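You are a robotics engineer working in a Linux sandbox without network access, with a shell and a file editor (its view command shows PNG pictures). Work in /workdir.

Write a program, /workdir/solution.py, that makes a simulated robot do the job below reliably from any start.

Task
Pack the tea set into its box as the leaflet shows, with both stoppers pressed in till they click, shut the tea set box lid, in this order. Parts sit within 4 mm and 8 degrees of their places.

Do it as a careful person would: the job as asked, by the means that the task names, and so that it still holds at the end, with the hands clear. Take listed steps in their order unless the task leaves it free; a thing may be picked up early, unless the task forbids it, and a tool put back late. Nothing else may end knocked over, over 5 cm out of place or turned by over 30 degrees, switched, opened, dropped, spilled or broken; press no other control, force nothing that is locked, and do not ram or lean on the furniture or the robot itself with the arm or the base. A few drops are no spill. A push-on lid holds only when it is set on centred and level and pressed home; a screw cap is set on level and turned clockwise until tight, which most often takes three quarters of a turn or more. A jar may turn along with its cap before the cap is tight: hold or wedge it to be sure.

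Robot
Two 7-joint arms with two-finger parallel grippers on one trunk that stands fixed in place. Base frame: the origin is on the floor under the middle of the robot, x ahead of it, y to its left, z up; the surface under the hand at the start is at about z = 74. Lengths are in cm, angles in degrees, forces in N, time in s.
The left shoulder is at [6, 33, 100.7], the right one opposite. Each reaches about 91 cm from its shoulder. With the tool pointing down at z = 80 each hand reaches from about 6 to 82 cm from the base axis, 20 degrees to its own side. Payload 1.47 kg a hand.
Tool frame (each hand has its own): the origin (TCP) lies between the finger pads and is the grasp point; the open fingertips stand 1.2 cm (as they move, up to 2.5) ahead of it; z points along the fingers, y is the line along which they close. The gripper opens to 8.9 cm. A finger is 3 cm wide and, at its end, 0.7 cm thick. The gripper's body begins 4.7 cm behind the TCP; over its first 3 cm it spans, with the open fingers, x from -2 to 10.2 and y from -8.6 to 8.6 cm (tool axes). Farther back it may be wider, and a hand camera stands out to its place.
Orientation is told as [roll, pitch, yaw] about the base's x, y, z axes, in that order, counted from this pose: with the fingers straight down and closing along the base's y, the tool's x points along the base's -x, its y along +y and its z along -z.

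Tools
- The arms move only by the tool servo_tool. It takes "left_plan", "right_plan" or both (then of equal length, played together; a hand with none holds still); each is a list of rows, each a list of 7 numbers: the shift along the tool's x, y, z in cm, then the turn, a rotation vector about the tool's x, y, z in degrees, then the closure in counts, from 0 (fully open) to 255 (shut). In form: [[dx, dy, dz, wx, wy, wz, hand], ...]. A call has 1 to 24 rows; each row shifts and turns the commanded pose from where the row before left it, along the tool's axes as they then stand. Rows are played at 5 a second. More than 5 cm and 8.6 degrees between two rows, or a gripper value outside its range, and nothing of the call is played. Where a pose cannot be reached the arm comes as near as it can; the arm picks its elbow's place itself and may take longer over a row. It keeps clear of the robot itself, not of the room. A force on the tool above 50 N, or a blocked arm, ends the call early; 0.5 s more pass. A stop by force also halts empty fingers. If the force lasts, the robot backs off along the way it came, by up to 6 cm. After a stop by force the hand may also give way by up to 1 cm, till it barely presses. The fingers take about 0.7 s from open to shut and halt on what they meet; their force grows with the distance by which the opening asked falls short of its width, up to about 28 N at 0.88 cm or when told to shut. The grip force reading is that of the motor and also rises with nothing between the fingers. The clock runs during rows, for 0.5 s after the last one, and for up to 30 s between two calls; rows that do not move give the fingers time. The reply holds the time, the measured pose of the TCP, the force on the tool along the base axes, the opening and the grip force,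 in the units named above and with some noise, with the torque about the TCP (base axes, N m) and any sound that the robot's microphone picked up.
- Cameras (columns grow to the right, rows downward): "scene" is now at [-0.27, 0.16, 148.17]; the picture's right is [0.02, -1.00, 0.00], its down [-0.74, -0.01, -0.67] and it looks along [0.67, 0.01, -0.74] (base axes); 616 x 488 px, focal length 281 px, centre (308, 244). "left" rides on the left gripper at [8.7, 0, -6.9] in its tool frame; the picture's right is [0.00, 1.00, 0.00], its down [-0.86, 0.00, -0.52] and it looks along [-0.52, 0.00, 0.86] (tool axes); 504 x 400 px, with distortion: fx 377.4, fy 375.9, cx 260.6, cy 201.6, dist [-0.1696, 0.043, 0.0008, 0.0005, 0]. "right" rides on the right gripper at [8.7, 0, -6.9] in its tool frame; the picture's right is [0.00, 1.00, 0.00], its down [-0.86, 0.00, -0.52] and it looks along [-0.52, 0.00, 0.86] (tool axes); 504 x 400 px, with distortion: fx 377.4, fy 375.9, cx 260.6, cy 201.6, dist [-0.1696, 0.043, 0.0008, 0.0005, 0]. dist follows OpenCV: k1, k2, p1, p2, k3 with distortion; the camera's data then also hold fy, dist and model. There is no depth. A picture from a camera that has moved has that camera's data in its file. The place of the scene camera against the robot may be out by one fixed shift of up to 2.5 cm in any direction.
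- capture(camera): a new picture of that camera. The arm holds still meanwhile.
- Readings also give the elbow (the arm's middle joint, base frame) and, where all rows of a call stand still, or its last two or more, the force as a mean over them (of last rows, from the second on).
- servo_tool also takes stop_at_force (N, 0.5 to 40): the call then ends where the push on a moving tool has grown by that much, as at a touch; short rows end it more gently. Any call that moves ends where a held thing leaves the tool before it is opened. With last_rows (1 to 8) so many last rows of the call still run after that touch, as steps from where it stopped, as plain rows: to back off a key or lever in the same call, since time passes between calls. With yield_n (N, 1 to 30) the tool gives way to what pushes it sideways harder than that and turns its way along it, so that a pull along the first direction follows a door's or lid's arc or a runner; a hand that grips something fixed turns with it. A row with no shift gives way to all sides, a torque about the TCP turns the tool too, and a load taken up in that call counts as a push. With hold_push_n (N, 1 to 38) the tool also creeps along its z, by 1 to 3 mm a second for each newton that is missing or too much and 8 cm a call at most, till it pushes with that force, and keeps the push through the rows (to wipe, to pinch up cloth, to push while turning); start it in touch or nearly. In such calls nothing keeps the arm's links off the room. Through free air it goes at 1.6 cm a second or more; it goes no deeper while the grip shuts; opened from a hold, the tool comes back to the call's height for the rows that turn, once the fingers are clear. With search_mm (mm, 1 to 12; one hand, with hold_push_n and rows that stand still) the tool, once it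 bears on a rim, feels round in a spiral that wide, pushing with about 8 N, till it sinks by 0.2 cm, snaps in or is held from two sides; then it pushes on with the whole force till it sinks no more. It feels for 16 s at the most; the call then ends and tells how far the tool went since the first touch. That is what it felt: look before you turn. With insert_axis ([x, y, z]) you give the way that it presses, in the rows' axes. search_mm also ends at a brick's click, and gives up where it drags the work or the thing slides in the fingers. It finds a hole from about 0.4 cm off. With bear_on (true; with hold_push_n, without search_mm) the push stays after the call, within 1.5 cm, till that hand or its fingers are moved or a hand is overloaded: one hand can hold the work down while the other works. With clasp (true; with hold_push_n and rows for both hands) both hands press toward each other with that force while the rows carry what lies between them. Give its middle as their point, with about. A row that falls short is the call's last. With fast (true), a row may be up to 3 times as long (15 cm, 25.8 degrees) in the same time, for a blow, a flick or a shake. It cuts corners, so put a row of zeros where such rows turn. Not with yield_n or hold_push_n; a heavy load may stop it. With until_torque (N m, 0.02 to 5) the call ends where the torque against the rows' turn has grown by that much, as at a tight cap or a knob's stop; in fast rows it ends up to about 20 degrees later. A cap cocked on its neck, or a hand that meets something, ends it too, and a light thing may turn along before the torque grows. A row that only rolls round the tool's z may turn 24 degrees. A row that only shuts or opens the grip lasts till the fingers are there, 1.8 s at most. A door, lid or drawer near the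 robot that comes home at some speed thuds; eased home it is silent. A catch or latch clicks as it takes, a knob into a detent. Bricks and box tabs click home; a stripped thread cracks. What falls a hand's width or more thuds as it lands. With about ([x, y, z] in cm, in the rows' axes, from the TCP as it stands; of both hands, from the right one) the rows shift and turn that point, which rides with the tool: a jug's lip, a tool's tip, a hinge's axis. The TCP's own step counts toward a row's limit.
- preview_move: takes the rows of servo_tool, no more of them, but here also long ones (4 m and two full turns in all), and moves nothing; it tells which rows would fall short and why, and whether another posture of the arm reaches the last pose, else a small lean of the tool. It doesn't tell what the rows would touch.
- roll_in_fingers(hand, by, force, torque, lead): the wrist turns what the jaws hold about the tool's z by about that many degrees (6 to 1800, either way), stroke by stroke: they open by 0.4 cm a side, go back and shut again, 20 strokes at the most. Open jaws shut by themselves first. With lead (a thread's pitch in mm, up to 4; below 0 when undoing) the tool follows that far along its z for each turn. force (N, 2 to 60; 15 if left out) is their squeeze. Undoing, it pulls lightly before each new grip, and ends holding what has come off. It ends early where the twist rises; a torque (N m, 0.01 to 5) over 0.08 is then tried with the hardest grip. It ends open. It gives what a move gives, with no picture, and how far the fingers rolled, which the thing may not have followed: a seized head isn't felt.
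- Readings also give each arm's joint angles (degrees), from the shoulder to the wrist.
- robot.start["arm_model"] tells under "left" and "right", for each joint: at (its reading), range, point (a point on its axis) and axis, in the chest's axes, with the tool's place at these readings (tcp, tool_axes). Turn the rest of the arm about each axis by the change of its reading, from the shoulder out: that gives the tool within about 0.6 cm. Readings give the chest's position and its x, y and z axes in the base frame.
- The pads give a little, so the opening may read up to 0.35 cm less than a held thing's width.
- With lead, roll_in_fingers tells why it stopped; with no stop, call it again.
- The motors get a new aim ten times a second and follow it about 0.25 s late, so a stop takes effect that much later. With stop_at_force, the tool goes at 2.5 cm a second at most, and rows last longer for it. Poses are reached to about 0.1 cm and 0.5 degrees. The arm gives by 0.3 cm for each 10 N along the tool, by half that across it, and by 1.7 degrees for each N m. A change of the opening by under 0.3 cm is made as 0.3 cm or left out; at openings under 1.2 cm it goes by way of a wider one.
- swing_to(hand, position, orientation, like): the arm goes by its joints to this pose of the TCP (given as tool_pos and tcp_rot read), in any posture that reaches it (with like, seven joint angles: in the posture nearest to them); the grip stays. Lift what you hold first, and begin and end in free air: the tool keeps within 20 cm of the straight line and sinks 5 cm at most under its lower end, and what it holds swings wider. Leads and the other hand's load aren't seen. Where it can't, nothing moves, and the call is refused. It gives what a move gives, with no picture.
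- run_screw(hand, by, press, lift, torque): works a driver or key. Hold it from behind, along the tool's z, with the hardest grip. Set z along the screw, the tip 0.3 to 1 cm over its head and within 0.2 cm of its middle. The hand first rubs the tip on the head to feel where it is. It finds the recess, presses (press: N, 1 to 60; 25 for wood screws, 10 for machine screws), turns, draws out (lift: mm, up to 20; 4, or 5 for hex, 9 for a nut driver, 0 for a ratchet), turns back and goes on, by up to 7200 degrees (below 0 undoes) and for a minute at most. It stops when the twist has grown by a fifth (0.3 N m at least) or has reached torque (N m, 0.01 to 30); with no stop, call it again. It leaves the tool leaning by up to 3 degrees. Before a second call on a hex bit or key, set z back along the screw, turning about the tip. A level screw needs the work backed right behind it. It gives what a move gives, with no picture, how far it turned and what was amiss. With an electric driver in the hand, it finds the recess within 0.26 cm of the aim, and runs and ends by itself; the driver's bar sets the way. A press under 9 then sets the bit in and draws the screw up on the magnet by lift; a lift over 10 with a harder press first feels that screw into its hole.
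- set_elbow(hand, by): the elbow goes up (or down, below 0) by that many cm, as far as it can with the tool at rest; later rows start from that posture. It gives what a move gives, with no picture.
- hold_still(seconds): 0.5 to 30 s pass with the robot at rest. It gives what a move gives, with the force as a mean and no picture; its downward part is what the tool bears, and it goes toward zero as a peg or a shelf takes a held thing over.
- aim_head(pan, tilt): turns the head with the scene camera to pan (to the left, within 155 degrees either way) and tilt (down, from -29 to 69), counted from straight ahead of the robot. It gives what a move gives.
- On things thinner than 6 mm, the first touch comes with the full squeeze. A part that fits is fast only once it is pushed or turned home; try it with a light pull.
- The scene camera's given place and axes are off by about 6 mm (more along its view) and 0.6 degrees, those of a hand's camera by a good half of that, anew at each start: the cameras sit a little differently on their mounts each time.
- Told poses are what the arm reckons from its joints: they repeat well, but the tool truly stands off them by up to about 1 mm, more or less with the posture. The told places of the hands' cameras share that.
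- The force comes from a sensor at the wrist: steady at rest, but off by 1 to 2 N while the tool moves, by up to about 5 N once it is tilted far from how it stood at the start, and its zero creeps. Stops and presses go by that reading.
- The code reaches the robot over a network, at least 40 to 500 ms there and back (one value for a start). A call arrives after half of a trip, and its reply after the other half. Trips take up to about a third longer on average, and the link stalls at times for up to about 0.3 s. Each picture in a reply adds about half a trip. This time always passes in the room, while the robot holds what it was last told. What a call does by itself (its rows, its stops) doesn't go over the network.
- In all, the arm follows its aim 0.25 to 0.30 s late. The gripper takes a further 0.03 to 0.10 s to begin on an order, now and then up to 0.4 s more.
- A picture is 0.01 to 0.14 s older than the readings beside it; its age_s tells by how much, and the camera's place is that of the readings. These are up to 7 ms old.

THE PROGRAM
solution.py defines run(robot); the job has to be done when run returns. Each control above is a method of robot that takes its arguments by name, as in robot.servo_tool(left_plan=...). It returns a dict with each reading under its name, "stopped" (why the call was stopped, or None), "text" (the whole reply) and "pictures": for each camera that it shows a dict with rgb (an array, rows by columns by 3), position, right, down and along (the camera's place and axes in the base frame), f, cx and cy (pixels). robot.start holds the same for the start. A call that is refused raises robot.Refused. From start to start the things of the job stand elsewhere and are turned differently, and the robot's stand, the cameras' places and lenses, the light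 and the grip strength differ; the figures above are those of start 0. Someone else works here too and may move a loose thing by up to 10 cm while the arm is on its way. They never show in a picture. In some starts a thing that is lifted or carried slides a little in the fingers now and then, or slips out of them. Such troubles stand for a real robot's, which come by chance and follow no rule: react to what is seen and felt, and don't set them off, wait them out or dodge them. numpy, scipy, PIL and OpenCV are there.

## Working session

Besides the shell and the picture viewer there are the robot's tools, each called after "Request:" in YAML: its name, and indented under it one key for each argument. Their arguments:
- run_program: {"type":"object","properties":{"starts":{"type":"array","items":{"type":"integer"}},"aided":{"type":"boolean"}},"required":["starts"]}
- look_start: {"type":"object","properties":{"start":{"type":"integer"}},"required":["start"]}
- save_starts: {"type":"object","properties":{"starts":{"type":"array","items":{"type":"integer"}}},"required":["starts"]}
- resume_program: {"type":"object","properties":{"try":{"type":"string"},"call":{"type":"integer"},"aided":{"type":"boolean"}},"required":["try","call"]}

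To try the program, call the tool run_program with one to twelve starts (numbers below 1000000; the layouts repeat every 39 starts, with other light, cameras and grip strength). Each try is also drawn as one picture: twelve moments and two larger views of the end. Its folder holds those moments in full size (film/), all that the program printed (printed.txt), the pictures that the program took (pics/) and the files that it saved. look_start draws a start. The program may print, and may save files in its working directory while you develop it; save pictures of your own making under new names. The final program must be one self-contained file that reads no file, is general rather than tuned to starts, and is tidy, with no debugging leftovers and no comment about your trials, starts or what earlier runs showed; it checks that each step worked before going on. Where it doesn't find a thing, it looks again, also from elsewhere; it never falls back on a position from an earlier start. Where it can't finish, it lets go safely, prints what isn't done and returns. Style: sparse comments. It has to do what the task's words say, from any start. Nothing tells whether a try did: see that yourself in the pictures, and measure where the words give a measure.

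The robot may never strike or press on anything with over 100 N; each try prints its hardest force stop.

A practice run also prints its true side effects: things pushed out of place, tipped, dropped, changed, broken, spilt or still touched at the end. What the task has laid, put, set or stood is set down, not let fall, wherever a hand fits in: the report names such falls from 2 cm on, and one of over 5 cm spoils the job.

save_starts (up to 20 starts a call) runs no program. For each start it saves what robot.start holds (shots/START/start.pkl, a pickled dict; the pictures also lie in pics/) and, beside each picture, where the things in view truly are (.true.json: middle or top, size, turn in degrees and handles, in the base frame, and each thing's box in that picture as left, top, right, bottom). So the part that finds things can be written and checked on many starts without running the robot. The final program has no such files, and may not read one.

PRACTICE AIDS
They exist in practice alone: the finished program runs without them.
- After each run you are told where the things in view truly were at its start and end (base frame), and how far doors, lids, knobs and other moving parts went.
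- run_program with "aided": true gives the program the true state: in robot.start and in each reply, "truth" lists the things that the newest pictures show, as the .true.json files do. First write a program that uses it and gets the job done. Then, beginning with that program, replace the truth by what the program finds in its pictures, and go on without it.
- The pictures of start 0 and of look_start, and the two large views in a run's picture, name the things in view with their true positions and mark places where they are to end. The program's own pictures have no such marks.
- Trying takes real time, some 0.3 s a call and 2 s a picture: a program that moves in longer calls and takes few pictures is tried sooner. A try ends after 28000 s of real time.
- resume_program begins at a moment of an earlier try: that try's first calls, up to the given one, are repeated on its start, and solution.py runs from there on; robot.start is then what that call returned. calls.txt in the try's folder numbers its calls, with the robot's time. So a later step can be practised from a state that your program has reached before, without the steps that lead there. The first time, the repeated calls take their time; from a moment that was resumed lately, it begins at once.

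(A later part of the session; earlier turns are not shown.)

```bash
cd /workdir && cat > dev/ed.py <<'EOF'
def sub(f,a,b,n=1):
    f='/workdir/'+f; s=open(f).read(); assert s.count(a)>=1,(f,a); open(f,'w').write(s.replace(a,b,n))
def cut(f,a,b,new):
    f='/workdir/'+f; s=open(f).read(); i=s.index(a); j=s.index(b,i+1) if b else len(s); open(f,'w').write(s[:i]+new+s[j:])
A,B,C,D,E,F,G,T='src/a_models.py src/b_arm.py src/c_vision.py src/d_scene.py src/e_world.py src/f_plan.py src/g_job.py dev/trace.py'.split()
EOF
cd dev && python3 - <<'EOF'
from ed import *
sub(A,"BOX_EDGES = box_edges()\n","BOX_EDGES = box_edges()\nWALL_EDGES = outline(rectangle(0.4 - HALF_X, HALF_X - 0.4, 0.4 - HALF_Y, HALF_Y - 0.4, FOAM)[::-1], 1.0)\n")
sub(C,"def find_pockets",'''def foam_edges(view, box):
    """The pockets and the foam's border, which a wall hides where the camera looks over it."""
    walls = WALL_EDGES.copy()
    toward = apply(inverse(box), view.position) - walls[:, 0]
    walls[(toward * np.cross(walls[:, 1], UP)).sum(1) < 0, 0, 2] = RIM
    return np.r_[BOX_EDGES, walls]


def find_pockets''')
sub(G,"fit(view.but(covered=covered), lambda _: BOX_EDGES, self.world.box, (0.3, 0.3, 0.08, 0, 0, 0.3),\n                         (0.5, 0.25, 0.12), brighter_outside=True)",
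 "fit(view.but(covered=covered), lambda T: foam_edges(view, T), self.world.box,\n                         (0.3, 0.3, 0.05, 0, 0, 0.3), (0.5, 0.25, 0.12), brighter_outside=True)")
sub(G,"""            if stopped := arm.line(shifted(goal, UP * entry), 0.8):
                raise Mishap(f'lowering the {kind.name} was stopped: {stopped}')
            arm.line(shifted(goal, UP * entry))
""","""            if stopped := arm.align(shifted(goal, UP * entry)):
                raise Mishap(f'lowering the {kind.name} was stopped: {stopped}')
""")
sub(G,"arm.line(shifted(way.take, UP * 3), 1.0)","arm.align(shifted(way.take, UP * 3))")
sub(T,"_print = print\ndef print(*a): _say('!!', *a); _print('[%d]' % _P.robot.n, *a)","""_print = print
class _Abort(BaseException): pass
_LIMIT = dict(pics=140, prints=6)
_NP = [0]
def print(*a):
    _say('!!', *a); _print('[%d]' % _P.robot.n, *a); _NP[0] += 1
    if _NP[0] >= _LIMIT['prints']: raise _Abort
def _true(part):
    tr = _P.robot.truth; box = [t for t in tr if t['name'] == 'tea set box']; key = part.kind.name.split()[-1]
    ts = [t for t in tr if t['name'].endswith(key)]
    if not ts: return None
    t = min(ts, key=lambda t: norm(np.array(t['centre']) - apply(part.pose, (0, 0, part.kind.height / 2))))
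    B = _P.world.box if part.seat else frame()
    ref = _P.world.seat_pose(part.seat) if part.seat else part.pose
    return 'true', (np.array(t['centre']) - apply(ref, (0, 0, part.kind.height / 2))) @ ref[:3, :3], 'yaw', round(wrap(t['yaw'] - yaw_of(ref), part.kind.period or 1e-9)), 'tilt', t.get('tilt'), 'box', box and (np.array(box[0]['centre'][:2]) - _P.world.box[:2, 3])""")
sub(T,"            if name == 'capture':","            if len(_PICS) >= _LIMIT['pics']: raise _Abort\n            if name == 'capture':")
sub(T,"    except Exception:","    except _Abort: _print('aborted')\n    except Exception:")
sub(T,"r.take, r.put, r.short))","r.take, r.put, r.short, _true(a[0])))\n_meth(Packer, 'sits_well', lambda s, a, r: (a[1].kind.name, bool(r), twist(inverse(s.world.seat_pose(a[1].seat)) @ a[1].pose), _true(a[1])))")
sub(T,"'E', _elbow(h, out), ","'M', np.array(out[h + '_moment']), ")
EOF
cd .. && dev/build.sh
```

```text
(no output)
```

Request:
run_program:
  starts: [2,0,8,12]
  aided: true

```text
start 2: the program ran to its end; ended at 809 s after 358 calls; force stops 0; side effects: none; picture: runs/021_start2/film.png
truly, at the start (base frame, cm): tea set box middle [46.8, -1.5, 75.8], turned -91.0 degrees; celadon pot middle [65.6, 35.8, 76.4], turned 66.0 degrees; celadon pot lid middle [45.3, 22.4, 75.4], turned -139.0 degrees; celadon pitcher middle [50.4, -27.3, 76.6], turned 12.0 degrees; celadon strainer middle [54.6, -38.3, 75.2], turned -61.0 degrees; small caddy middle [47.2, 30.1, 76.5], turned 95.0 degrees; small caddy middle [39.3, -27.6, 76.5], turned 48.0 degrees; celadon cup middle [64.5, 23.0, 75.5], turned 77.0 degrees; celadon cup middle [34.2, 27.4, 75.5], turned 54.0 degrees; celadon cup middle [29.5, 11.0, 75.5], turned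 42.0 degrees; celadon cup middle [29.7, -14.4, 75.5], turned 92.0 degrees; celadon cup middle [40.1, -47.5, 75.5], turned -106.0 degrees; celadon cup middle [44.5, -38.2, 75.5], turned 66.0 degrees; clay tea pet middle [31.6, 35.9, 75.4], turned 138.0 degrees; clay lid rest middle [33.3, -39.2, 75.3], turned -125.0 degrees; bamboo scoop middle [62.5, -32.8, 74.7], turned -91.0 degrees
truly, at the end (base frame, cm): tea set box middle [46.6, -1.5, 75.8], turned -91.0 degrees; celadon pot middle [52.8, 2.1, 77.2], turned -91.0 degrees; celadon pot lid middle [45.3, 22.4, 75.4], turned -139.0 degrees; celadon pitcher middle [52.5, -7.6, 77.4], turned -91.0 degrees; small caddy middle [47.2, 30.1, 76.5], turned 95.0 degrees; small caddy middle [52.4, -15.2, 77.3], turned 47.0 degrees; celadon cup middle [64.5, 23.0, 75.5], turned 77.0 degrees; celadon cup middle [34.2, 27.4, 75.5], turned 54.0 degrees; celadon cup middle [29.5, 11.0, 75.5], turned 42.0 degrees; celadon cup middle [29.7, -14.4, 75.5], turned 92.0 degrees; clay tea pet middle [31.6, 35.9, 75.4], turned 138.0 degrees; clay lid rest middle [33.3, -39.2, 75.3], turned -125.0 degrees; bamboo scoop middle [62.5, -32.8, 74.7], turned -91.0 degrees; caddy stopper middle [31.6, 19.6, 75.1], turned -6.0 degrees; caddy stopper middle [31.9, -32.1, 75.1], turned -28.0 degrees; tea set box lid middle [64.5, -1.9, 87.3], turned to 108.0 degrees (shut 0.0, open 108.0)
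truly, parts that move: tea set box lid turns from 0 (shut) to 108 (open) degrees: 108 at the start, 108 to 108 on the way, 108 at the end
[162] the black caddy is not where it was seen; looking again
[164] the black caddy is not where it was seen; looking again
[166] the black caddy is not where it was seen; looking again
[274] no black caddy was found; looking again
[313] no free way for the hand; looking again
[358] the white stopper is not where it was seen; looking again
aborted
calls 358 pics 104 cpu 110

start 0: the program ran to its end; ended at 923 s after 403 calls; force stops 0; side effects: none; picture: runs/021_start0/film.png
truly, at the start (base frame, cm): tea set box middle [56.5, 5.6, 75.8], turned -88.0 degrees; celadon pot middle [64.1, 32.8, 76.4], turned -117.0 degrees; celadon pitcher middle [69.2, -37.2, 76.6], turned 175.0 degrees; celadon strainer middle [40.4, -30.1, 75.2], turned 56.0 degrees; small caddy middle [83.7, 30.9, 76.5], turned 15.0 degrees; small caddy middle [57.8, -36.2, 76.5], turned 163.0 degrees; celadon cup middle [47.7, 43.6, 75.5], turned 175.0 degrees; celadon cup middle [52.0, 29.8, 75.5], turned -87.0 degrees; celadon cup middle [43.2, 30.6, 75.5], turned 148.0 degrees; celadon cup middle [38.8, -10.7, 75.5], turned 126.0 degrees; celadon cup middle [55.6, -19.6, 75.5], turned 71.0 degrees; celadon cup middle [43.1, -20.7, 75.5], turned -48.0 degrees; clay tea pet middle [39.6, 21.5, 75.4], turned 4.0 degrees; clay lid rest middle [43.4, -39.1, 75.3], turned -105.0 degrees; bamboo scoop middle [68.6, -21.6, 74.7], turned -62.0 degrees; caddy stopper middle [40.4, 41.1, 75.1], turned 120.0 degrees
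truly, at the end (base frame, cm): tea set box middle [56.7, 5.7, 75.8], turned -88.0 degrees; celadon pot middle [64.1, 32.8, 76.4], turned -117.0 degrees; celadon pot lid middle [77.7, 20.1, 75.4], turned 40.0 degrees; celadon pitcher middle [64.5, -31.3, 76.6], turned 172.0 degrees; celadon strainer middle [40.4, -30.1, 75.2], turned 56.0 degrees; small caddy middle [83.7, 30.9, 76.5], turned 15.0 degrees; small caddy middle [63.0, -7.8, 77.3], turned 164.0 degrees; celadon cup middle [47.7, 43.6, 75.5], turned 175.0 degrees; celadon cup middle [52.0, 29.8, 75.5], turned -87.0 degrees; celadon cup middle [43.2, 30.6, 75.5], turned 148.0 degrees; celadon cup middle [38.8, -10.7, 75.5], turned 126.0 degrees; celadon cup middle [55.6, -19.6, 75.5], turned 71.0 degrees; celadon cup middle [43.1, -20.7, 75.5], turned -48.0 degrees; clay tea pet middle [39.6, 21.5, 75.4], turned 4.0 degrees; clay lid rest middle [43.4, -39.1, 75.3], turned -105.0 degrees; bamboo scoop middle [68.6, -21.6, 74.7], turned -62.0 degrees
[89] the black caddy is not where it was seen; looking again
[105] no free way for the hand; looking again
[228] no black caddy was found; looking again
[398] no black caddy was found; looking again
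[398] no free way for the hand; looking again
[403] the pitcher is not where it was seen; looking again
aborted
calls 403 pics 126 cpu 134

start 8: the program ran to its end; ended at 236 s after 114 calls; force stops 0; side effects: none; picture: runs/021_start8/film.png
truly, at the start (base frame, cm): tea set box middle [61.1, -1.0, 75.8], turned 6.0 degrees; celadon pot middle [56.9, 33.2, 76.4], turned -99.0 degrees; celadon pitcher middle [63.9, -21.7, 76.6], turned 15.0 degrees; celadon strainer middle [34.8, -33.1, 75.2], turned 40.0 degrees; small caddy middle [47.4, 31.4, 76.5], turned -106.0 degrees; small caddy middle [32.4, -21.9, 76.5], turned 118.0 degrees; celadon cup middle [41.0, 19.6, 75.5], turned 104.0 degrees; celadon cup middle [37.5, 33.1, 75.5], turned 85.0 degrees; celadon cup middle [30.0, 16.5, 75.5], turned 128.0 degrees; celadon cup middle [43.8, -23.3, 75.5], turned 97.0 degrees; celadon cup middle [44.8, -34.2, 75.5], turned 16.0 degrees; celadon cup middle [35.6, -13.0, 75.5], turned 103.0 degrees; clay tea pet middle [30.6, 31.1, 75.4], turned -88.0 degrees; clay lid rest middle [55.3, -32.8, 75.3], turned -55.0 degrees; bamboo scoop middle [62.9, -43.2, 74.7], turned -73.0 degrees; caddy stopper middle [50.4, 22.7, 75.1], turned -5.0 degrees
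truly, at the end (base frame, cm): tea set box middle [61.1, -1.0, 75.8], turned 6.0 degrees; celadon pot middle [56.9, 33.2, 76.4], turned -99.0 degrees; celadon pitcher middle [66.4, 5.6, 77.4], turned 5.0 degrees; celadon strainer middle [34.8, -33.1, 75.2], turned 40.0 degrees; small caddy middle [47.4, 31.4, 76.5], turned -106.0 degrees; small caddy middle [74.1, 6.5, 77.3], turned 155.0 degrees; celadon cup middle [41.0, 19.6, 75.5], turned 104.0 degrees; celadon cup middle [37.5, 33.1, 75.5], turned 85.0 degrees; celadon cup middle [30.0, 16.5, 75.5], turned 128.0 degrees; celadon cup middle [43.8, -23.3, 75.5], turned 97.0 degrees; celadon cup middle [44.8, -34.2, 75.5], turned 16.0 degrees; celadon cup middle [35.6, -13.0, 75.5], turned 103.0 degrees; clay tea pet middle [30.6, 31.1, 75.4], turned -88.0 degrees; clay lid rest middle [55.3, -32.8, 75.3], turned -55.0 degrees; bamboo scoop middle [62.9, -43.2, 74.7], turned -73.0 degrees; caddy stopper middle [50.4, 22.7, 75.1], turned -5.0 degrees
[84] no free way for the hand; looking again
[84] no free way for the hand; looking again
[84] no free way for the hand; looking again
[84] no free way for the hand; looking again
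[84] no free way for the hand; looking again
[114] the pot is not where it was seen; looking again
aborted
calls 114 pics 35 cpu 71

start 12: the program ran to its end; ended at 1185 s after 484 calls; force stops 0; side effects: none; picture: runs/021_start12/film.png
truly, at the start (base frame, cm): tea set box middle [54.8, -5.7, 75.8], turned -91.0 degrees; celadon pot middle [67.3, 28.3, 76.4], turned 92.0 degrees; celadon pitcher middle [70.6, -48.8, 76.6], turned 6.0 degrees; celadon strainer middle [63.3, -38.9, 75.2], turned -108.0 degrees; small caddy middle [49.7, -38.8, 76.5], turned 112.0 degrees; celadon cup middle [53.6, 22.9, 75.5], turned 157.0 degrees; celadon cup middle [37.9, -4.5, 75.5], turned -124.0 degrees; celadon cup middle [40.4, 22.3, 75.5], turned 177.0 degrees; celadon cup middle [51.3, -53.7, 75.5], turned 14.0 degrees; celadon cup middle [39.6, -47.7, 75.5], turned 127.0 degrees; celadon cup middle [50.4, -30.1, 75.5], turned 88.0 degrees; clay tea pet middle [39.3, 11.2, 75.4], turned -176.0 degrees; clay lid rest middle [40.7, -36.2, 75.3], turned -156.0 degrees; bamboo scoop middle [73.0, -35.5, 74.7], turned -93.0 degrees; caddy stopper middle [40.5, 33.7, 75.1], turned 21.0 degrees; caddy stopper middle [62.1, -49.9, 75.1], turned 42.0 degrees
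truly, at the end (base frame, cm): tea set box middle [55.6, -5.6, 75.8], turned -91.0 degrees; celadon pot middle [67.3, 28.3, 76.4], turned 92.0 degrees; celadon pot lid middle [79.7, -7.3, 75.4], turned 165.0 degrees; celadon pitcher middle [72.4, -54.6, 76.8], turned 18.0 degrees; celadon strainer middle [63.3, -38.9, 75.2], turned -108.0 degrees; celadon cup middle [53.6, 22.9, 75.5], turned 157.0 degrees; celadon cup middle [37.9, -4.5, 75.5], turned -124.0 degrees; celadon cup middle [40.4, 22.3, 75.5], turned 177.0 degrees; celadon cup middle [51.3, -53.7, 75.5], turned 14.0 degrees; celadon cup middle [39.6, -47.7, 75.5], turned 127.0 degrees; celadon cup middle [50.4, -30.1, 75.5], turned 88.0 degrees; clay tea pet middle [39.3, 11.2, 75.4], turned -176.0 degrees; clay lid rest middle [40.7, -36.2, 75.3], turned -156.0 degrees; bamboo scoop middle [73.0, -35.5, 74.7], turned -93.0 degrees; caddy stopper middle [40.5, 33.7, 75.1], turned 21.0 degrees; caddy stopper middle [62.1, -49.9, 75.1], turned 42.0 degrees
truly, parts that move: tea set box lid turns from 0 (shut) to 108 (open) degrees: 108 at the start, 108 to 108 on the way, 108 at the end
[168] the pot lid is not where it was seen; looking again
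[193] the pitcher is not where it was seen; looking again
[202] no free way for the hand; looking again
[307] no free way for the hand; looking again
[386] swinging the lid was stopped: stopped in row 23 (left hand): the held thing left the tool; the commanded pose is now the measured one; looking again
aborted
calls 484 pics 140 cpu 163
```

```bash
cd /workdir; for s in 2 0 8 12; do echo "== $s"; grep -E "^  ## (reach_for|sits_well|calibrate)|^!!|^    (sight_load|refit_box|sits_well|judge)" runs/021_start$s/trace.txt | sed 's/array//g; s/np.float64//g' | cut -c1-230 | head -24; done
```

```text
== 2
  ## calibrate (([-0.04,  0.33, -0.3 , -0.17, -0.3 ,  0.17]), ([-0.03, -0.01], dtype=float32), ([46.72, -1.62, 74.  ]), -90.92)
  ## calibrate (([-0.15, -0.27,  0.75,  0.01, -0.52,  0.02]), ([-0.05, -0.04], dtype=float32), ([46.74, -1.5 , 74.  ]), -90.95)
    judge [('white caddy', 0.58, [0.07, -0.08])]
  ## reach_for ('white caddy', ([ 39.25, -27.7 ,  74.  ]), 0, 'right', ([ 39.25, -27.7 ,  78.9 , -75.  ,   0.  ]), ([ 52.51, -15.3 ,  79.7 , -75.95,   0.  ]), (0.0), ('true', ([0.05, 0.1 , 0.  ]), 'yaw', 0, 'tilt', 0, 'box', ([0.0
    sight_load white caddy agree 0.81 d [ 0.07 -0.05  0.17] rot [ 0.18  1.7  -0.  ]
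    refit_box box agree 0.83 d [0.02 0.07 0.05] rot [ 0.    0.   -0.08]
    refit_box box agree 0.92 d [-0.02 -0.   -0.03] rot [ 0.    0.   -0.08]
    sits_well white caddy agree 0.66 d [0.12 0.05 0.03] rot [0.25 0.53 0.  ]
  ## sits_well ('white caddy', True, ([ 0.12,  0.05,  0.03,  0.25,  0.53, -0.  ]), ('true', ([-0.22,  0.06, -0.02]), 'yaw', 0, 'tilt', 0, 'box', ([-0.01,  0.01])))
    judge [('black stopper', 0.48, [-0.17, 2.43])]
!! the black caddy is not where it was seen; looking again
    judge [('black caddy', 0.34, [0.06, -0.22]), ('black stopper', 0.55, [-0.0, 2.41])]
!! the black caddy is not where it was seen; looking again
    judge [('black caddy', 0.35, [0.07, -0.22]), ('black stopper', 0.56, [0.01, 2.43])]
!! the black caddy is not where it was seen; looking again
!! no black caddy was found; looking again
!! no free way for the hand; looking again
    judge [('pitcher', 0.72, [0.11, 0.08])]
  ## reach_for ('pitcher', ([ 50.54, -27.31,  74.  ]), 14, 'right', ([ 50.54, -27.31,  80.44,  14.  ,   0.  ]), ([ 52.69,  -7.72,  81.25, -91.12,   0.  ]), (0.0), ('true', ([-0.14,  0.04,  0.  ]), 'yaw', -2, 'tilt', 0, 'box', ([-0
    sight_load pitcher agree 0.89 d [ 0.09 -0.05  0.13] rot [ 0.    0.46 -1.73]
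    refit_box box agree 0.94 d [ 0.06 -0.25  0.02] rot [ 0.    0.   -0.17]
    refit_box box agree 0.94 d [-0.01  0.01 -0.01] rot [ 0.    0.   -0.02]
    sits_well pitcher agree 0.79 d [-0.01  0.    0.18] rot [ 0.17 -0.26  0.02]
  ## sits_well ('pitcher', True, ([-0.01,  0.  ,  0.18,  0.17, -0.26,  0.02]), ('true', ([-0.19,  0.07, -0.03]), 'yaw', 0, 'tilt', 0, 'box', ([0.03, 0.05])))
== 0
  ## calibrate (([-0.05,  0.22,  0.29, -0.1 , -0.29, -0.05]), ([ 0.02, -0.01], dtype=float32), ([56.45,  5.49, 74.  ]), -88.09)
  ## calibrate (([-0.16,  0.28, -0.57, -0.26, -0.02,  0.85]), ([-0.  , -0.01], dtype=float32), ([56.46,  5.65, 74.  ]), -88.11)
    judge [('white caddy', 0.61, [0.15, -0.14])]
  ## reach_for ('white caddy', ([ 57.73, -36.22,  74.  ]), 0, 'right', ([ 57.73, -36.22,  78.9 , -60.  ,   0.  ]), ([ 62.9 ,  -7.84,  79.7 , -58.11,   0.  ]), (0.0), ('true', ([0.07, 0.02, 0.  ]), 'yaw', 0, 'tilt', 0, 'box', ([ 0.
    sight_load white caddy agree 0.96 d [ 0.14 -0.02  0.13] rot [-0.09 -0.06  0.  ]
    refit_box box agree 0.94 d [-0.01  0.05 -0.01] rot [ 0.    0.   -0.08]
    refit_box box agree 0.90 d [-0.   -0.02  0.03] rot [ 0.    0.   -0.02]
    sits_well white caddy agree 0.72 d [ 0.13  0.04 -0.  ] rot [ 0.03  0.55 -0.  ]
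  ## sits_well ('white caddy', True, ([ 0.13,  0.04, -0.  ,  0.03,  0.55,  0.  ]), ('true', ([-0.04, -0.01, -0.01]), 'yaw', 0, 'tilt', 0, 'box', ([ 0.01, -0.06])))
    judge [('black caddy', 0.39, [0.14, -0.19]), ('black stopper', 0.47, [-1.44, 0.27])]
!! the black caddy is not where it was seen; looking again
!! no free way for the hand; looking again
!! no black caddy was found; looking again
!! no black caddy was found; looking again
!! no free way for the hand; looking again
    judge []
!! the pitcher is not where it was seen; looking again
== 8
  ## calibrate (([ 0.27,  0.22,  0.5 ,  0.17, -0.14, -0.21]), ([-0.02,  0.01], dtype=float32), ([61.21, -1.05, 74.  ]), 6.57)
  ## calibrate (([-0.09,  0.09, -0.48,  0.25,  0.15, -0.14]), ([-0.03,  0.06], dtype=float32), ([61.11, -1.07, 74.  ]), 6.57)
    judge [('white caddy', 0.68, [0.02, -0.12])]
  ## reach_for ('white caddy', ([ 32.47, -22.02,  74.  ]), 0, 'left', ([ 32.57, -22.05,  79.16, -15.  ,  12.  ]), ([74.14,  6.5 , 79.96, 21.57, 12.  ]), (0.0), ('true', ([-0.07,  0.12,  0.  ]), 'yaw', 0, 'tilt', 0, 'box', ([-0.01,
    sight_load white caddy agree 0.91 d [0.23 0.03 0.15] rot [-0.23 -1.48 -0.  ]
    refit_box box agree 0.94 d [ 0.22  0.14 -0.02] rot [0.   0.   0.12]
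    refit_box box agree 0.86 d [-0.11 -0.17  0.04] rot [ 0.    0.   -0.16]
    sits_well white caddy agree 1.00 d [ 0.01 -0.02  0.19] rot [ 0.2   0.31 -0.  ]
  ## sits_well ('white caddy', True, ([ 0.01, -0.02,  0.19,  0.2 ,  0.31, -0.  ]), ('true', ([-0.05,  0.08, -0.01]), 'yaw', 0, 'tilt', 0, 'box', ([-0.13,  0.09])))
!! no free way for the hand; looking again
!! no free way for the hand; looking again
!! no free way for the hand; looking again
!! no free way for the hand; looking again
!! no free way for the hand; looking again
    judge [('pitcher', 0.72, [0.1, 0.04])]
    judge [('pitcher', 0.71, [-0.05, 0.01])]
  ## reach_for ('pitcher', ([ 63.89, -21.74,  74.  ]), 12, 'right', ([ 63.54, -21.92,  80.7 ,  27.  ,  12.  ]), ([66.25,  5.42, 81.52, 21.54, 12.  ]), (0.0), ('true', ([0.02, 0.04, 0.  ]), 'yaw', 3, 'tilt', 0, 'box', ([-0.13,  0.0
    sight_load pitcher agree 0.87 d [0.05 0.1  0.14] rot [ 0.04 -0.54  3.43]
    refit_box box agree 0.90 d [-0.15  0.09  0.01] rot [0.   0.   0.04]
    refit_box box agree 0.95 d [ 0.01 -0.04  0.01] rot [ 0.    0.   -0.04]
    sits_well pitcher agree 0.72 d [-0.14  0.09 -0.02] rot [0.43 0.56 1.63]
  ## sits_well ('pitcher', True, ([-0.14,  0.09, -0.02,  0.43,  0.56,  1.63]), ('true', ([-0.06,  0.02, -0.03]), 'yaw', -2, 'tilt', 0, 'box', ([0.01, 0.06])))
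    judge [('pot', 0.35, [0.15, -0.15])]
!! the pot is not where it was seen; looking again
== 12
  ## calibrate (([-0.05,  0.12, -0.14, -0.01,  0.06, -0.07]), ([-0.05,  0.01], dtype=float32), ([54.84, -5.62, 74.  ]), -90.76)
  ## calibrate (([ 0.12, -0.28, -0.12, -0.1 ,  0.06, -0.2 ]), ([ 0.01, -0.04], dtype=float32), ([54.79, -5.81, 74.  ]), -90.46)
    judge [('white caddy', 0.6, [0.16, -0.21])]
  ## reach_for ('white caddy', ([ 49.59, -39.04,  74.  ]), 0, 'right', ([ 49.59, -39.04,  78.9 , -90.  ,   0.  ]), ([ 60.68, -19.56,  79.7 , -90.46,   0.  ]), (0.0), ('true', ([0.11, 0.24, 0.  ]), 'yaw', 0, 'tilt', 0, 'box', ([0.0
    sight_load white caddy agree 0.92 d [ 0.02 -0.06  0.21] rot [ 0.06  2.2  -0.  ]
    refit_box box agree 0.93 d [ 0.06 -0.02  0.02] rot [ 0.    0.   -0.06]
    sight_load white caddy agree 0.90 d [-0.12  0.01 -0.06] rot [-0.06  2.98 -0.  ]
    refit_box box agree 0.93 d [ 0.02 -0.01  0.02] rot [0. 0. 0.]
    refit_box box agree 0.93 d [-0.05  0.02 -0.  ] rot [ 0.    0.   -0.06]
    sits_well white caddy agree 1.00 d [-0.03  0.05  0.21] rot [0.23 0.08 0.  ]
  ## sits_well ('white caddy', True, ([-0.03,  0.05,  0.21,  0.23,  0.08,  0.  ]), ('true', ([-0.3 ,  0.06, -0.04]), 'yaw', 0, 'tilt', 0, 'box', ([0.02, 0.14])))
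    judge [('black caddy', 0.63, [-0.3, -0.23]), ('black stopper', 0.65, [-1.63, -0.0])]
  ## reach_for ('black caddy', ([81.38,  8.89, 74.  ]), 0, 'left', ([ 81.42,   8.88,  79.23, -15.  ,  24.  ]), ([ 47.03,  27.98,  79.23, -30.57,  24.  ]), (0.0), ('true', ([ 0.02, -0.09,  0.  ]), 'yaw', 0, 'tilt', 0, 'box', ([-0.1
    judge []
!! the pot lid is not where it was seen; looking again
    judge [('black caddy', 0.65, [0.08, -0.01]), ('black stopper', 0.43, [-1.22, -2.19])]
  ## reach_for ('black caddy', ([47.  , 28.15, 74.  ]), 0, 'left', ([47.  , 28.15, 78.9 , 60.  ,  0.  ]), ([60.91,  7.8 , 79.74, 59.43,  0.  ]), (0.0), ('true', ([-0.1 , -0.15,  0.  ]), 'yaw', 0, 'tilt', 0, 'box', ([-0.18,  0.14])
    sight_load black caddy agree 0.76 d [-0.02  0.08 -0.  ] rot [-0.21  0.01  0.  ]
    refit_box box agree 0.89 d [-0.25 -0.22 -0.03] rot [ 0.    0.   -0.05]
    refit_box box agree 0.90 d [0.01 0.   0.01] rot [ 0.    0.   -0.01]
    sits_well black caddy agree 0.93 d [0.   0.04 0.02] rot [ 0.11 -0.22 -0.  ]
  ## sits_well ('black caddy', True, ([ 0.  ,  0.04,  0.02,  0.11, -0.22, -0.  ]), ('true', ([ 0.14, -0.01, -0.01]), 'yaw', 0, 'tilt', 0, 'box', ([ 0.04, -0.1 ])))
    judge [('pitcher', 0.35, [0.05, 0.2])]
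    judge []
```

```bash
cd /workdir/dev && cat > mkexp.py <<'EOF'
import sys,glob
from data import parts
NAME={'pet':'tea pet','rest':'lid rest'}
def build(body,starts):
    L=[]
    for s in starts:
        box,P=parts(s%39); L.append((box['centre'][:2],[(NAME.get(k,k),t['centre'][:2],t['yaw']) for k,t in P]))
    src=''.join(open(f).read() for f in sorted(glob.glob('/workdir/src/*.py')))
    src+='\nLAYOUTS=%r\n'%L+'''
def true_parts(w):
    K={k.name:k for k in KINDS}; P=min(LAYOUTS,key=lambda l:norm(w.box[:2,3]-l[0]))[1]
    w.parts=[Part(K[k],frame([*c,74],y if K[k].period else 0)) for k,c,y in P]
'''+body+open('/workdir/dev/trace.py').read()
    open('/workdir/solution.py','w').write(src)
EOF
cat > e1.py <<'EOF'
from mkexp import build
build('''
def run(robot):
    p=Packer(robot); p.prepare(); w=p.world; true_parts(w); w.clutter[:]=99; w.note=lambda v:None
    done=set()
    for part in sorted(w.parts,key=lambda q:q.at[1]):
        if part.kind in done or part.at[0]>75: continue
        done.add(part.kind); arm=p.arms[int(part.at[1]<0)]; mid=apply(part.pose,(0,0,part.kind.height/2))
        for tilts,dist in (((0,),14),((31,),14),((-20,-12),16),((-35,-30),18)):
            S=np.array([[0,0,0,h,t] for h in range(0,360,15) for t in tilts],float); cam=tool_frame(S)@CAMERA
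            S=arm.chain.unwound(shifted(S,mid-dist*cam[:,:3,2]-cam[:,:3,3]))
            if tilts[0]==0: S=shifted(S,UP*2.5)
            g=p.planner.room(arm,S,OPEN); g[np.abs(S[:,3]-arm.chain.azimuth(S))>165]=-1
            S=S[g>0.8]
            if not len(S): continue
            eye=(tool_frame(S)@CAMERA)[:,:3,3]
            clear=np.array([in_sight(e,apply(part.pose,part.kind.hull),w.solids()+[cuboid(q.pose,(-3,3),(-3,3),(0,q.kind.height)) for q in w.parts if q is not part]).mean() for e in eye])
            s=S[np.argmax(clear+0.1*p.planner.random.random(len(S)))]
            try: p.travel(arm,s,OPEN); p.look(arm); _PICS[-1]['about']=(part.kind.name,part.pose.copy())
            except Mishap as m: _say('!!',m,arm.state,s)
''',[2,8,33])
EOF
python3 e1.py
```

```text
(no output)
```

Request:
run_program:
  starts: [2,8,33]
  aided: true

```text
start 2: the program ran to its end; ended at 237 s after 122 calls; force stops 0; side effects: none; picture: runs/022_start2/film.png
truly, at the start (base frame, cm): tea set box middle [46.8, -1.5, 75.8], turned -91.0 degrees; celadon pot middle [65.6, 35.8, 76.4], turned 66.0 degrees; celadon pot lid middle [45.3, 22.4, 75.4], turned -139.0 degrees; celadon pitcher middle [50.4, -27.3, 76.6], turned 12.0 degrees; celadon strainer middle [54.6, -38.3, 75.2], turned -61.0 degrees; small caddy middle [47.2, 30.1, 76.5], turned 95.0 degrees; small caddy middle [39.3, -27.6, 76.5], turned 48.0 degrees; celadon cup middle [64.5, 23.0, 75.5], turned 77.0 degrees; celadon cup middle [34.2, 27.4, 75.5], turned 54.0 degrees; celadon cup middle [29.5, 11.0, 75.5], turned 42.0 degrees; celadon cup middle [29.7, -14.4, 75.5], turned 92.0 degrees; celadon cup middle [40.1, -47.5, 75.5], turned -106.0 degrees; celadon cup middle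 [44.5, -38.2, 75.5], turned 66.0 degrees; clay tea pet middle [31.6, 35.9, 75.4], turned 138.0 degrees; clay lid rest middle [33.3, -39.2, 75.3], turned -125.0 degrees; bamboo scoop middle [62.5, -32.8, 74.7], turned -91.0 degrees
truly, at the end (base frame, cm): tea set box middle [46.8, -1.5, 75.8], turned -91.0 degrees; celadon pot middle [65.6, 35.8, 76.4], turned 66.0 degrees; celadon pot lid middle [45.3, 22.4, 75.4], turned -139.0 degrees; celadon pitcher middle [50.4, -27.3, 76.6], turned 12.0 degrees; celadon strainer middle [54.6, -38.3, 75.2], turned -61.0 degrees; small caddy middle [47.2, 30.1, 76.5], turned 95.0 degrees; small caddy middle [39.3, -27.6, 76.5], turned 48.0 degrees; celadon cup middle [64.5, 23.0, 75.5], turned 77.0 degrees; celadon cup middle [34.2, 27.4, 75.5], turned 54.0 degrees; celadon cup middle [29.5, 11.0, 75.5], turned 42.0 degrees; celadon cup middle [29.7, -14.4, 75.5], turned 92.0 degrees; celadon cup middle [40.1, -47.5, 75.5], turned -106.0 degrees; celadon cup middle [44.5, -38.2, 75.5], turned 66.0 degrees; clay tea pet middle [31.6, 35.9, 75.4], turned 138.0 degrees; clay lid rest middle [33.3, -39.2, 75.3], turned -125.0 degrees; bamboo scoop middle [62.5, -32.8, 74.7], turned -91.0 degrees
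calls 122 pics 51 cpu 13

start 8: the program ran to its end; ended at 210 s after 126 calls; force stops 0; side effects: none; picture: runs/022_start8/film.png
truly, at the start (base frame, cm): tea set box middle [61.1, -1.0, 75.8], turned 6.0 degrees; celadon pot middle [56.9, 33.2, 76.4], turned -99.0 degrees; celadon pitcher middle [63.9, -21.7, 76.6], turned 15.0 degrees; celadon strainer middle [34.8, -33.1, 75.2], turned 40.0 degrees; small caddy middle [47.4, 31.4, 76.5], turned -106.0 degrees; small caddy middle [32.4, -21.9, 76.5], turned 118.0 degrees; celadon cup middle [41.0, 19.6, 75.5], turned 104.0 degrees; celadon cup middle [37.5, 33.1, 75.5], turned 85.0 degrees; celadon cup middle [30.0, 16.5, 75.5], turned 128.0 degrees; celadon cup middle [43.8, -23.3, 75.5], turned 97.0 degrees; celadon cup middle [44.8, -34.2, 75.5], turned 16.0 degrees; celadon cup middle [35.6, -13.0, 75.5], turned 103.0 degrees; clay tea pet middle [30.6, 31.1, 75.4], turned -88.0 degrees; clay lid rest middle [55.3, -32.8, 75.3], turned -55.0 degrees; bamboo scoop middle [62.9, -43.2, 74.7], turned -73.0 degrees; caddy stopper middle [50.4, 22.7, 75.1], turned -5.0 degrees
truly, at the end (base frame, cm): tea set box middle [61.1, -1.0, 75.8], turned 6.0 degrees; celadon pot middle [56.9, 33.2, 76.4], turned -99.0 degrees; celadon pot lid middle [64.9, 18.9, 75.4], turned 172.0 degrees; celadon pitcher middle [63.9, -21.7, 76.6], turned 15.0 degrees; celadon strainer middle [34.8, -33.1, 75.2], turned 40.0 degrees; small caddy middle [47.4, 31.4, 76.5], turned -106.0 degrees; small caddy middle [32.4, -21.9, 76.5], turned 118.0 degrees; celadon cup middle [41.0, 19.6, 75.5], turned 104.0 degrees; celadon cup middle [37.5, 33.1, 75.5], turned 85.0 degrees; celadon cup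 middle [30.0, 16.5, 75.5], turned 128.0 degrees; celadon cup middle [43.8, -23.3, 75.5], turned 97.0 degrees; celadon cup middle [44.8, -34.2, 75.5], turned 16.0 degrees; celadon cup middle [35.6, -13.0, 75.5], turned 103.0 degrees; clay tea pet middle [30.6, 31.1, 75.4], turned -88.0 degrees; clay lid rest middle [55.3, -32.8, 75.3], turned -55.0 degrees; bamboo scoop middle [62.9, -43.2, 74.7], turned -73.0 degrees
calls 126 pics 55 cpu 12

start 33: the program ran to its end; ended at 191 s after 106 calls; force stops 0; side effects: none; picture: runs/022_start33/film.png
truly, at the start (base frame, cm): tea set box middle [63.2, -2.1, 75.8], turned -95.0 degrees; celadon pot middle [79.6, 27.5, 76.4], turned -106.0 degrees; celadon pot lid middle [55.4, 21.9, 75.4], turned 14.0 degrees; celadon pitcher middle [47.5, -40.0, 76.6], turned -131.0 degrees; small caddy middle [70.1, 32.3, 76.5], turned -7.0 degrees; small caddy middle [64.8, -34.2, 76.5], turned 126.0 degrees; celadon cup middle [44.9, 27.7, 75.5], turned -71.0 degrees; celadon cup middle [56.2, 32.6, 75.5], turned -46.0 degrees; celadon cup middle [41.5, 15.4, 75.5], turned -148.0 degrees; celadon cup middle [62.9, -43.3, 75.5], turned 22.0 degrees; celadon cup middle [44.7, -21.9, 75.5], turned -15.0 degrees; celadon cup middle [52.0, -49.4, 75.5], turned 154.0 degrees; clay tea pet middle [62.9, 24.6, 75.4], turned 120.0 degrees; clay lid rest middle [64.9, -55.1, 75.3], turned 86.0 degrees; bamboo scoop middle [75.1, -50.8, 74.7], turned -143.0 degrees; caddy stopper middle [45.5, -5.1, 75.1], turned 151.0 degrees
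truly, at the end (base frame, cm): tea set box middle [63.2, -2.1, 75.8], turned -95.0 degrees; celadon pot middle [79.6, 27.5, 76.4], turned -106.0 degrees; celadon pot lid middle [55.4, 21.9, 75.4], turned 14.0 degrees; celadon pitcher middle [47.5, -40.0, 76.6], turned -131.0 degrees; small caddy middle [70.1, 32.3, 76.5], turned -7.0 degrees; small caddy middle [70.4, -39.2, 76.5], turned 125.0 degrees; celadon cup middle [44.9, 27.7, 75.5], turned -71.0 degrees; celadon cup middle [56.2, 32.6, 75.5], turned -46.0 degrees; celadon cup middle [41.5, 15.4, 75.5], turned -148.0 degrees; celadon cup middle [62.9, -43.3, 75.5], turned 22.0 degrees; celadon cup middle [44.7, -21.9, 75.5], turned -15.0 degrees; celadon cup middle [52.0, -49.4, 75.5], turned 154.0 degrees; clay tea pet middle [62.9, 24.6, 75.4], turned 120.0 degrees; clay lid rest middle [64.9, -55.1, 75.3], turned 86.0 degrees; bamboo scoop middle [75.1, -50.8, 74.7], turned -143.0 degrees; caddy stopper middle [45.5, -5.1, 75.1], turned 151.0 degrees
calls 106 pics 47 cpu 12
```

```bash
cd /workdir/dev && cat > prof.py <<'EOF'
from pics import *
import sys
K={k.name:k for k in KINDS}
def groups(name):
    out=[]
    for s in (2,8,33):
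        P=CACHE.setdefault(s,None) or pics(f'022_start{s}'); CACHE[s]=P
        g=[p for p in P if p.get('about',[0])[0]==name and not (s==33 and name=='white caddy')]
        if g: out.append(g)
    return out
CACHE={}
def joint(kind,g,spans=(0.4,0.2,0.12)):
    vs=[mkview(p) for p in g]; T0=g[0]['about'][1]; x=np.zeros(3)
    for v,p in zip(vs,g): v.solids=box_solids(p['box'],108)
    f=lambda x:T0@frame((x[0],x[1],0),x[2])
    for span in spans:
        fo=[find_edges(v,np.r_[silhouette(v,kind,f(x)),kind.marks],f(x),span) for v in vs]
        x=adjust(lambda y:np.concatenate([misfit(v,f(y),e) for v,e in zip(vs,fo)]),x,[.3,.3,2*bool(kind.period)],1.5)
    return vs,f(x)
def crop(p,v,T,kind,size=400,extra=None):
    c=v.project(apply(T,(0,0,kind.height/2))); h=(max(np.abs(kind.hull[:,0]).max(),kind.height/2)+0.9)*v.scale(T[:3,3]+UP*kind.height/2); k=size/2/h
    M=np.array([[-k,0,size/2+k*c[0]],[0,-k,size/2+k*c[1]]]); im=p['pic']['rgb'][...,::-1]
    if 'black' in kind.name: im=(255*(im/255.)**0.6).astype(np.uint8)
    im=cv2.warpAffine(im,M,(size,size),flags=cv2.INTER_CUBIC)
    for E,col in ((silhouette(v,kind,T),(0,0,255)),(kind.inner,(255,0,0)),(kind.marks,(255,0,255))):
        for x in v.project(apply(T,E[:,0]))@M[:,:2].T+M[:,2]: cv2.circle(im,tuple((x*16).round().astype(int).tolist()),16,col,-1,cv2.LINE_AA,4)
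    return im
if __name__=='__main__':
    ims=[]
    for name in sys.argv[1:]:
        name=name.replace('_',' ');g=max(groups(name),key=len);vs,T=joint(K[name],g);print(name,(T-g[0]['about'][1])[:2,3],len(g))
        r=[crop(p,v,T,K[name]) for p,v in zip(g,vs)];ims+=r+[0*r[0]]*(4-len(r))
    sheet(ims,4)
EOF
python3 prof.py white_caddy black_caddy pot pitcher
```

```text
white caddy [-0.02  0.02] 4
black caddy [-0.04 -0.12] 4
pot [0.07 0.15] 4
pitcher [-0.04  0.03] 4
```

View /workdir/dev/v.png

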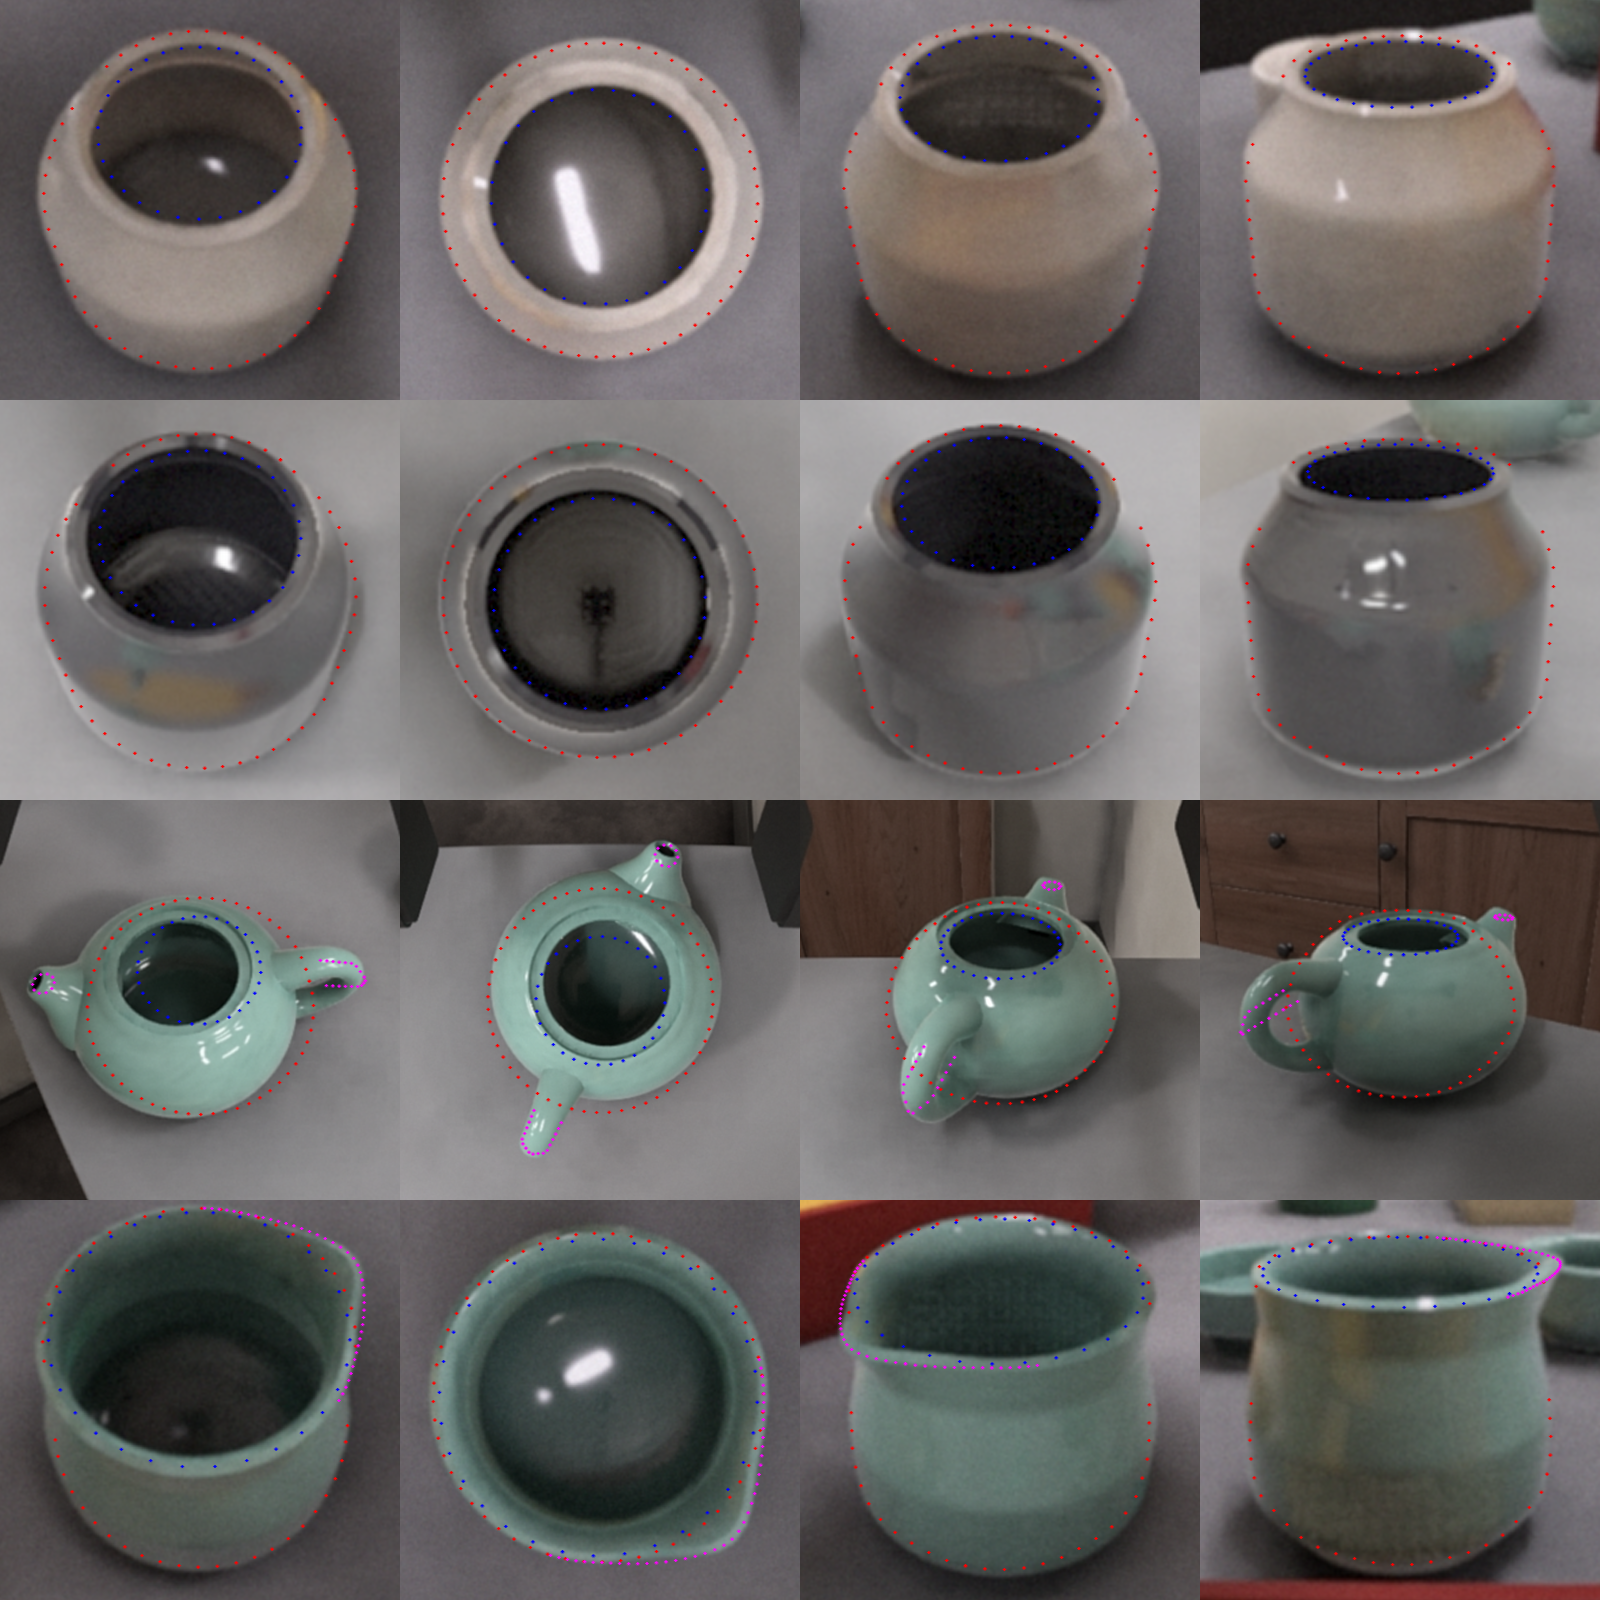

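```bash
cd /workdir/dev && sed -i "s/T0=g\[0\]\['about'\]\[1\]; x=np.zeros(3)/T0=g[0]['about'][1]@frame((0.35*(kind.name=='pot'),0,0)); x=np.zeros(3)/; s/size=400/size=300/" prof.py && python3 prof.py white_stopper black_stopper strainer pot_lid cup lid_rest tea_pet scoop && python3 -c "
import cv2,numpy as np
im=cv2.imread('/workdir/dev/v.png');h=im.shape[0]//2
cv2.imwrite('/workdir/dev/v.png',cv2.resize(np.hstack([im[:h],im[h:]]),None,fx=.83,fy=.83,interpolation=cv2.INTER_AREA))"
```

```text
white stopper [-0.04 -0.08] 4
black stopper [ 0.19 -0.06] 4
strainer [-0.08  0.05] 4
pot lid [-0.13 -0.1 ] 4
cup [-0.05  0.05] 4
lid rest [-0.04  0.01] 4
tea pet [-0.02 -0.1 ] 4
scoop [-0.04  0.05] 4
```

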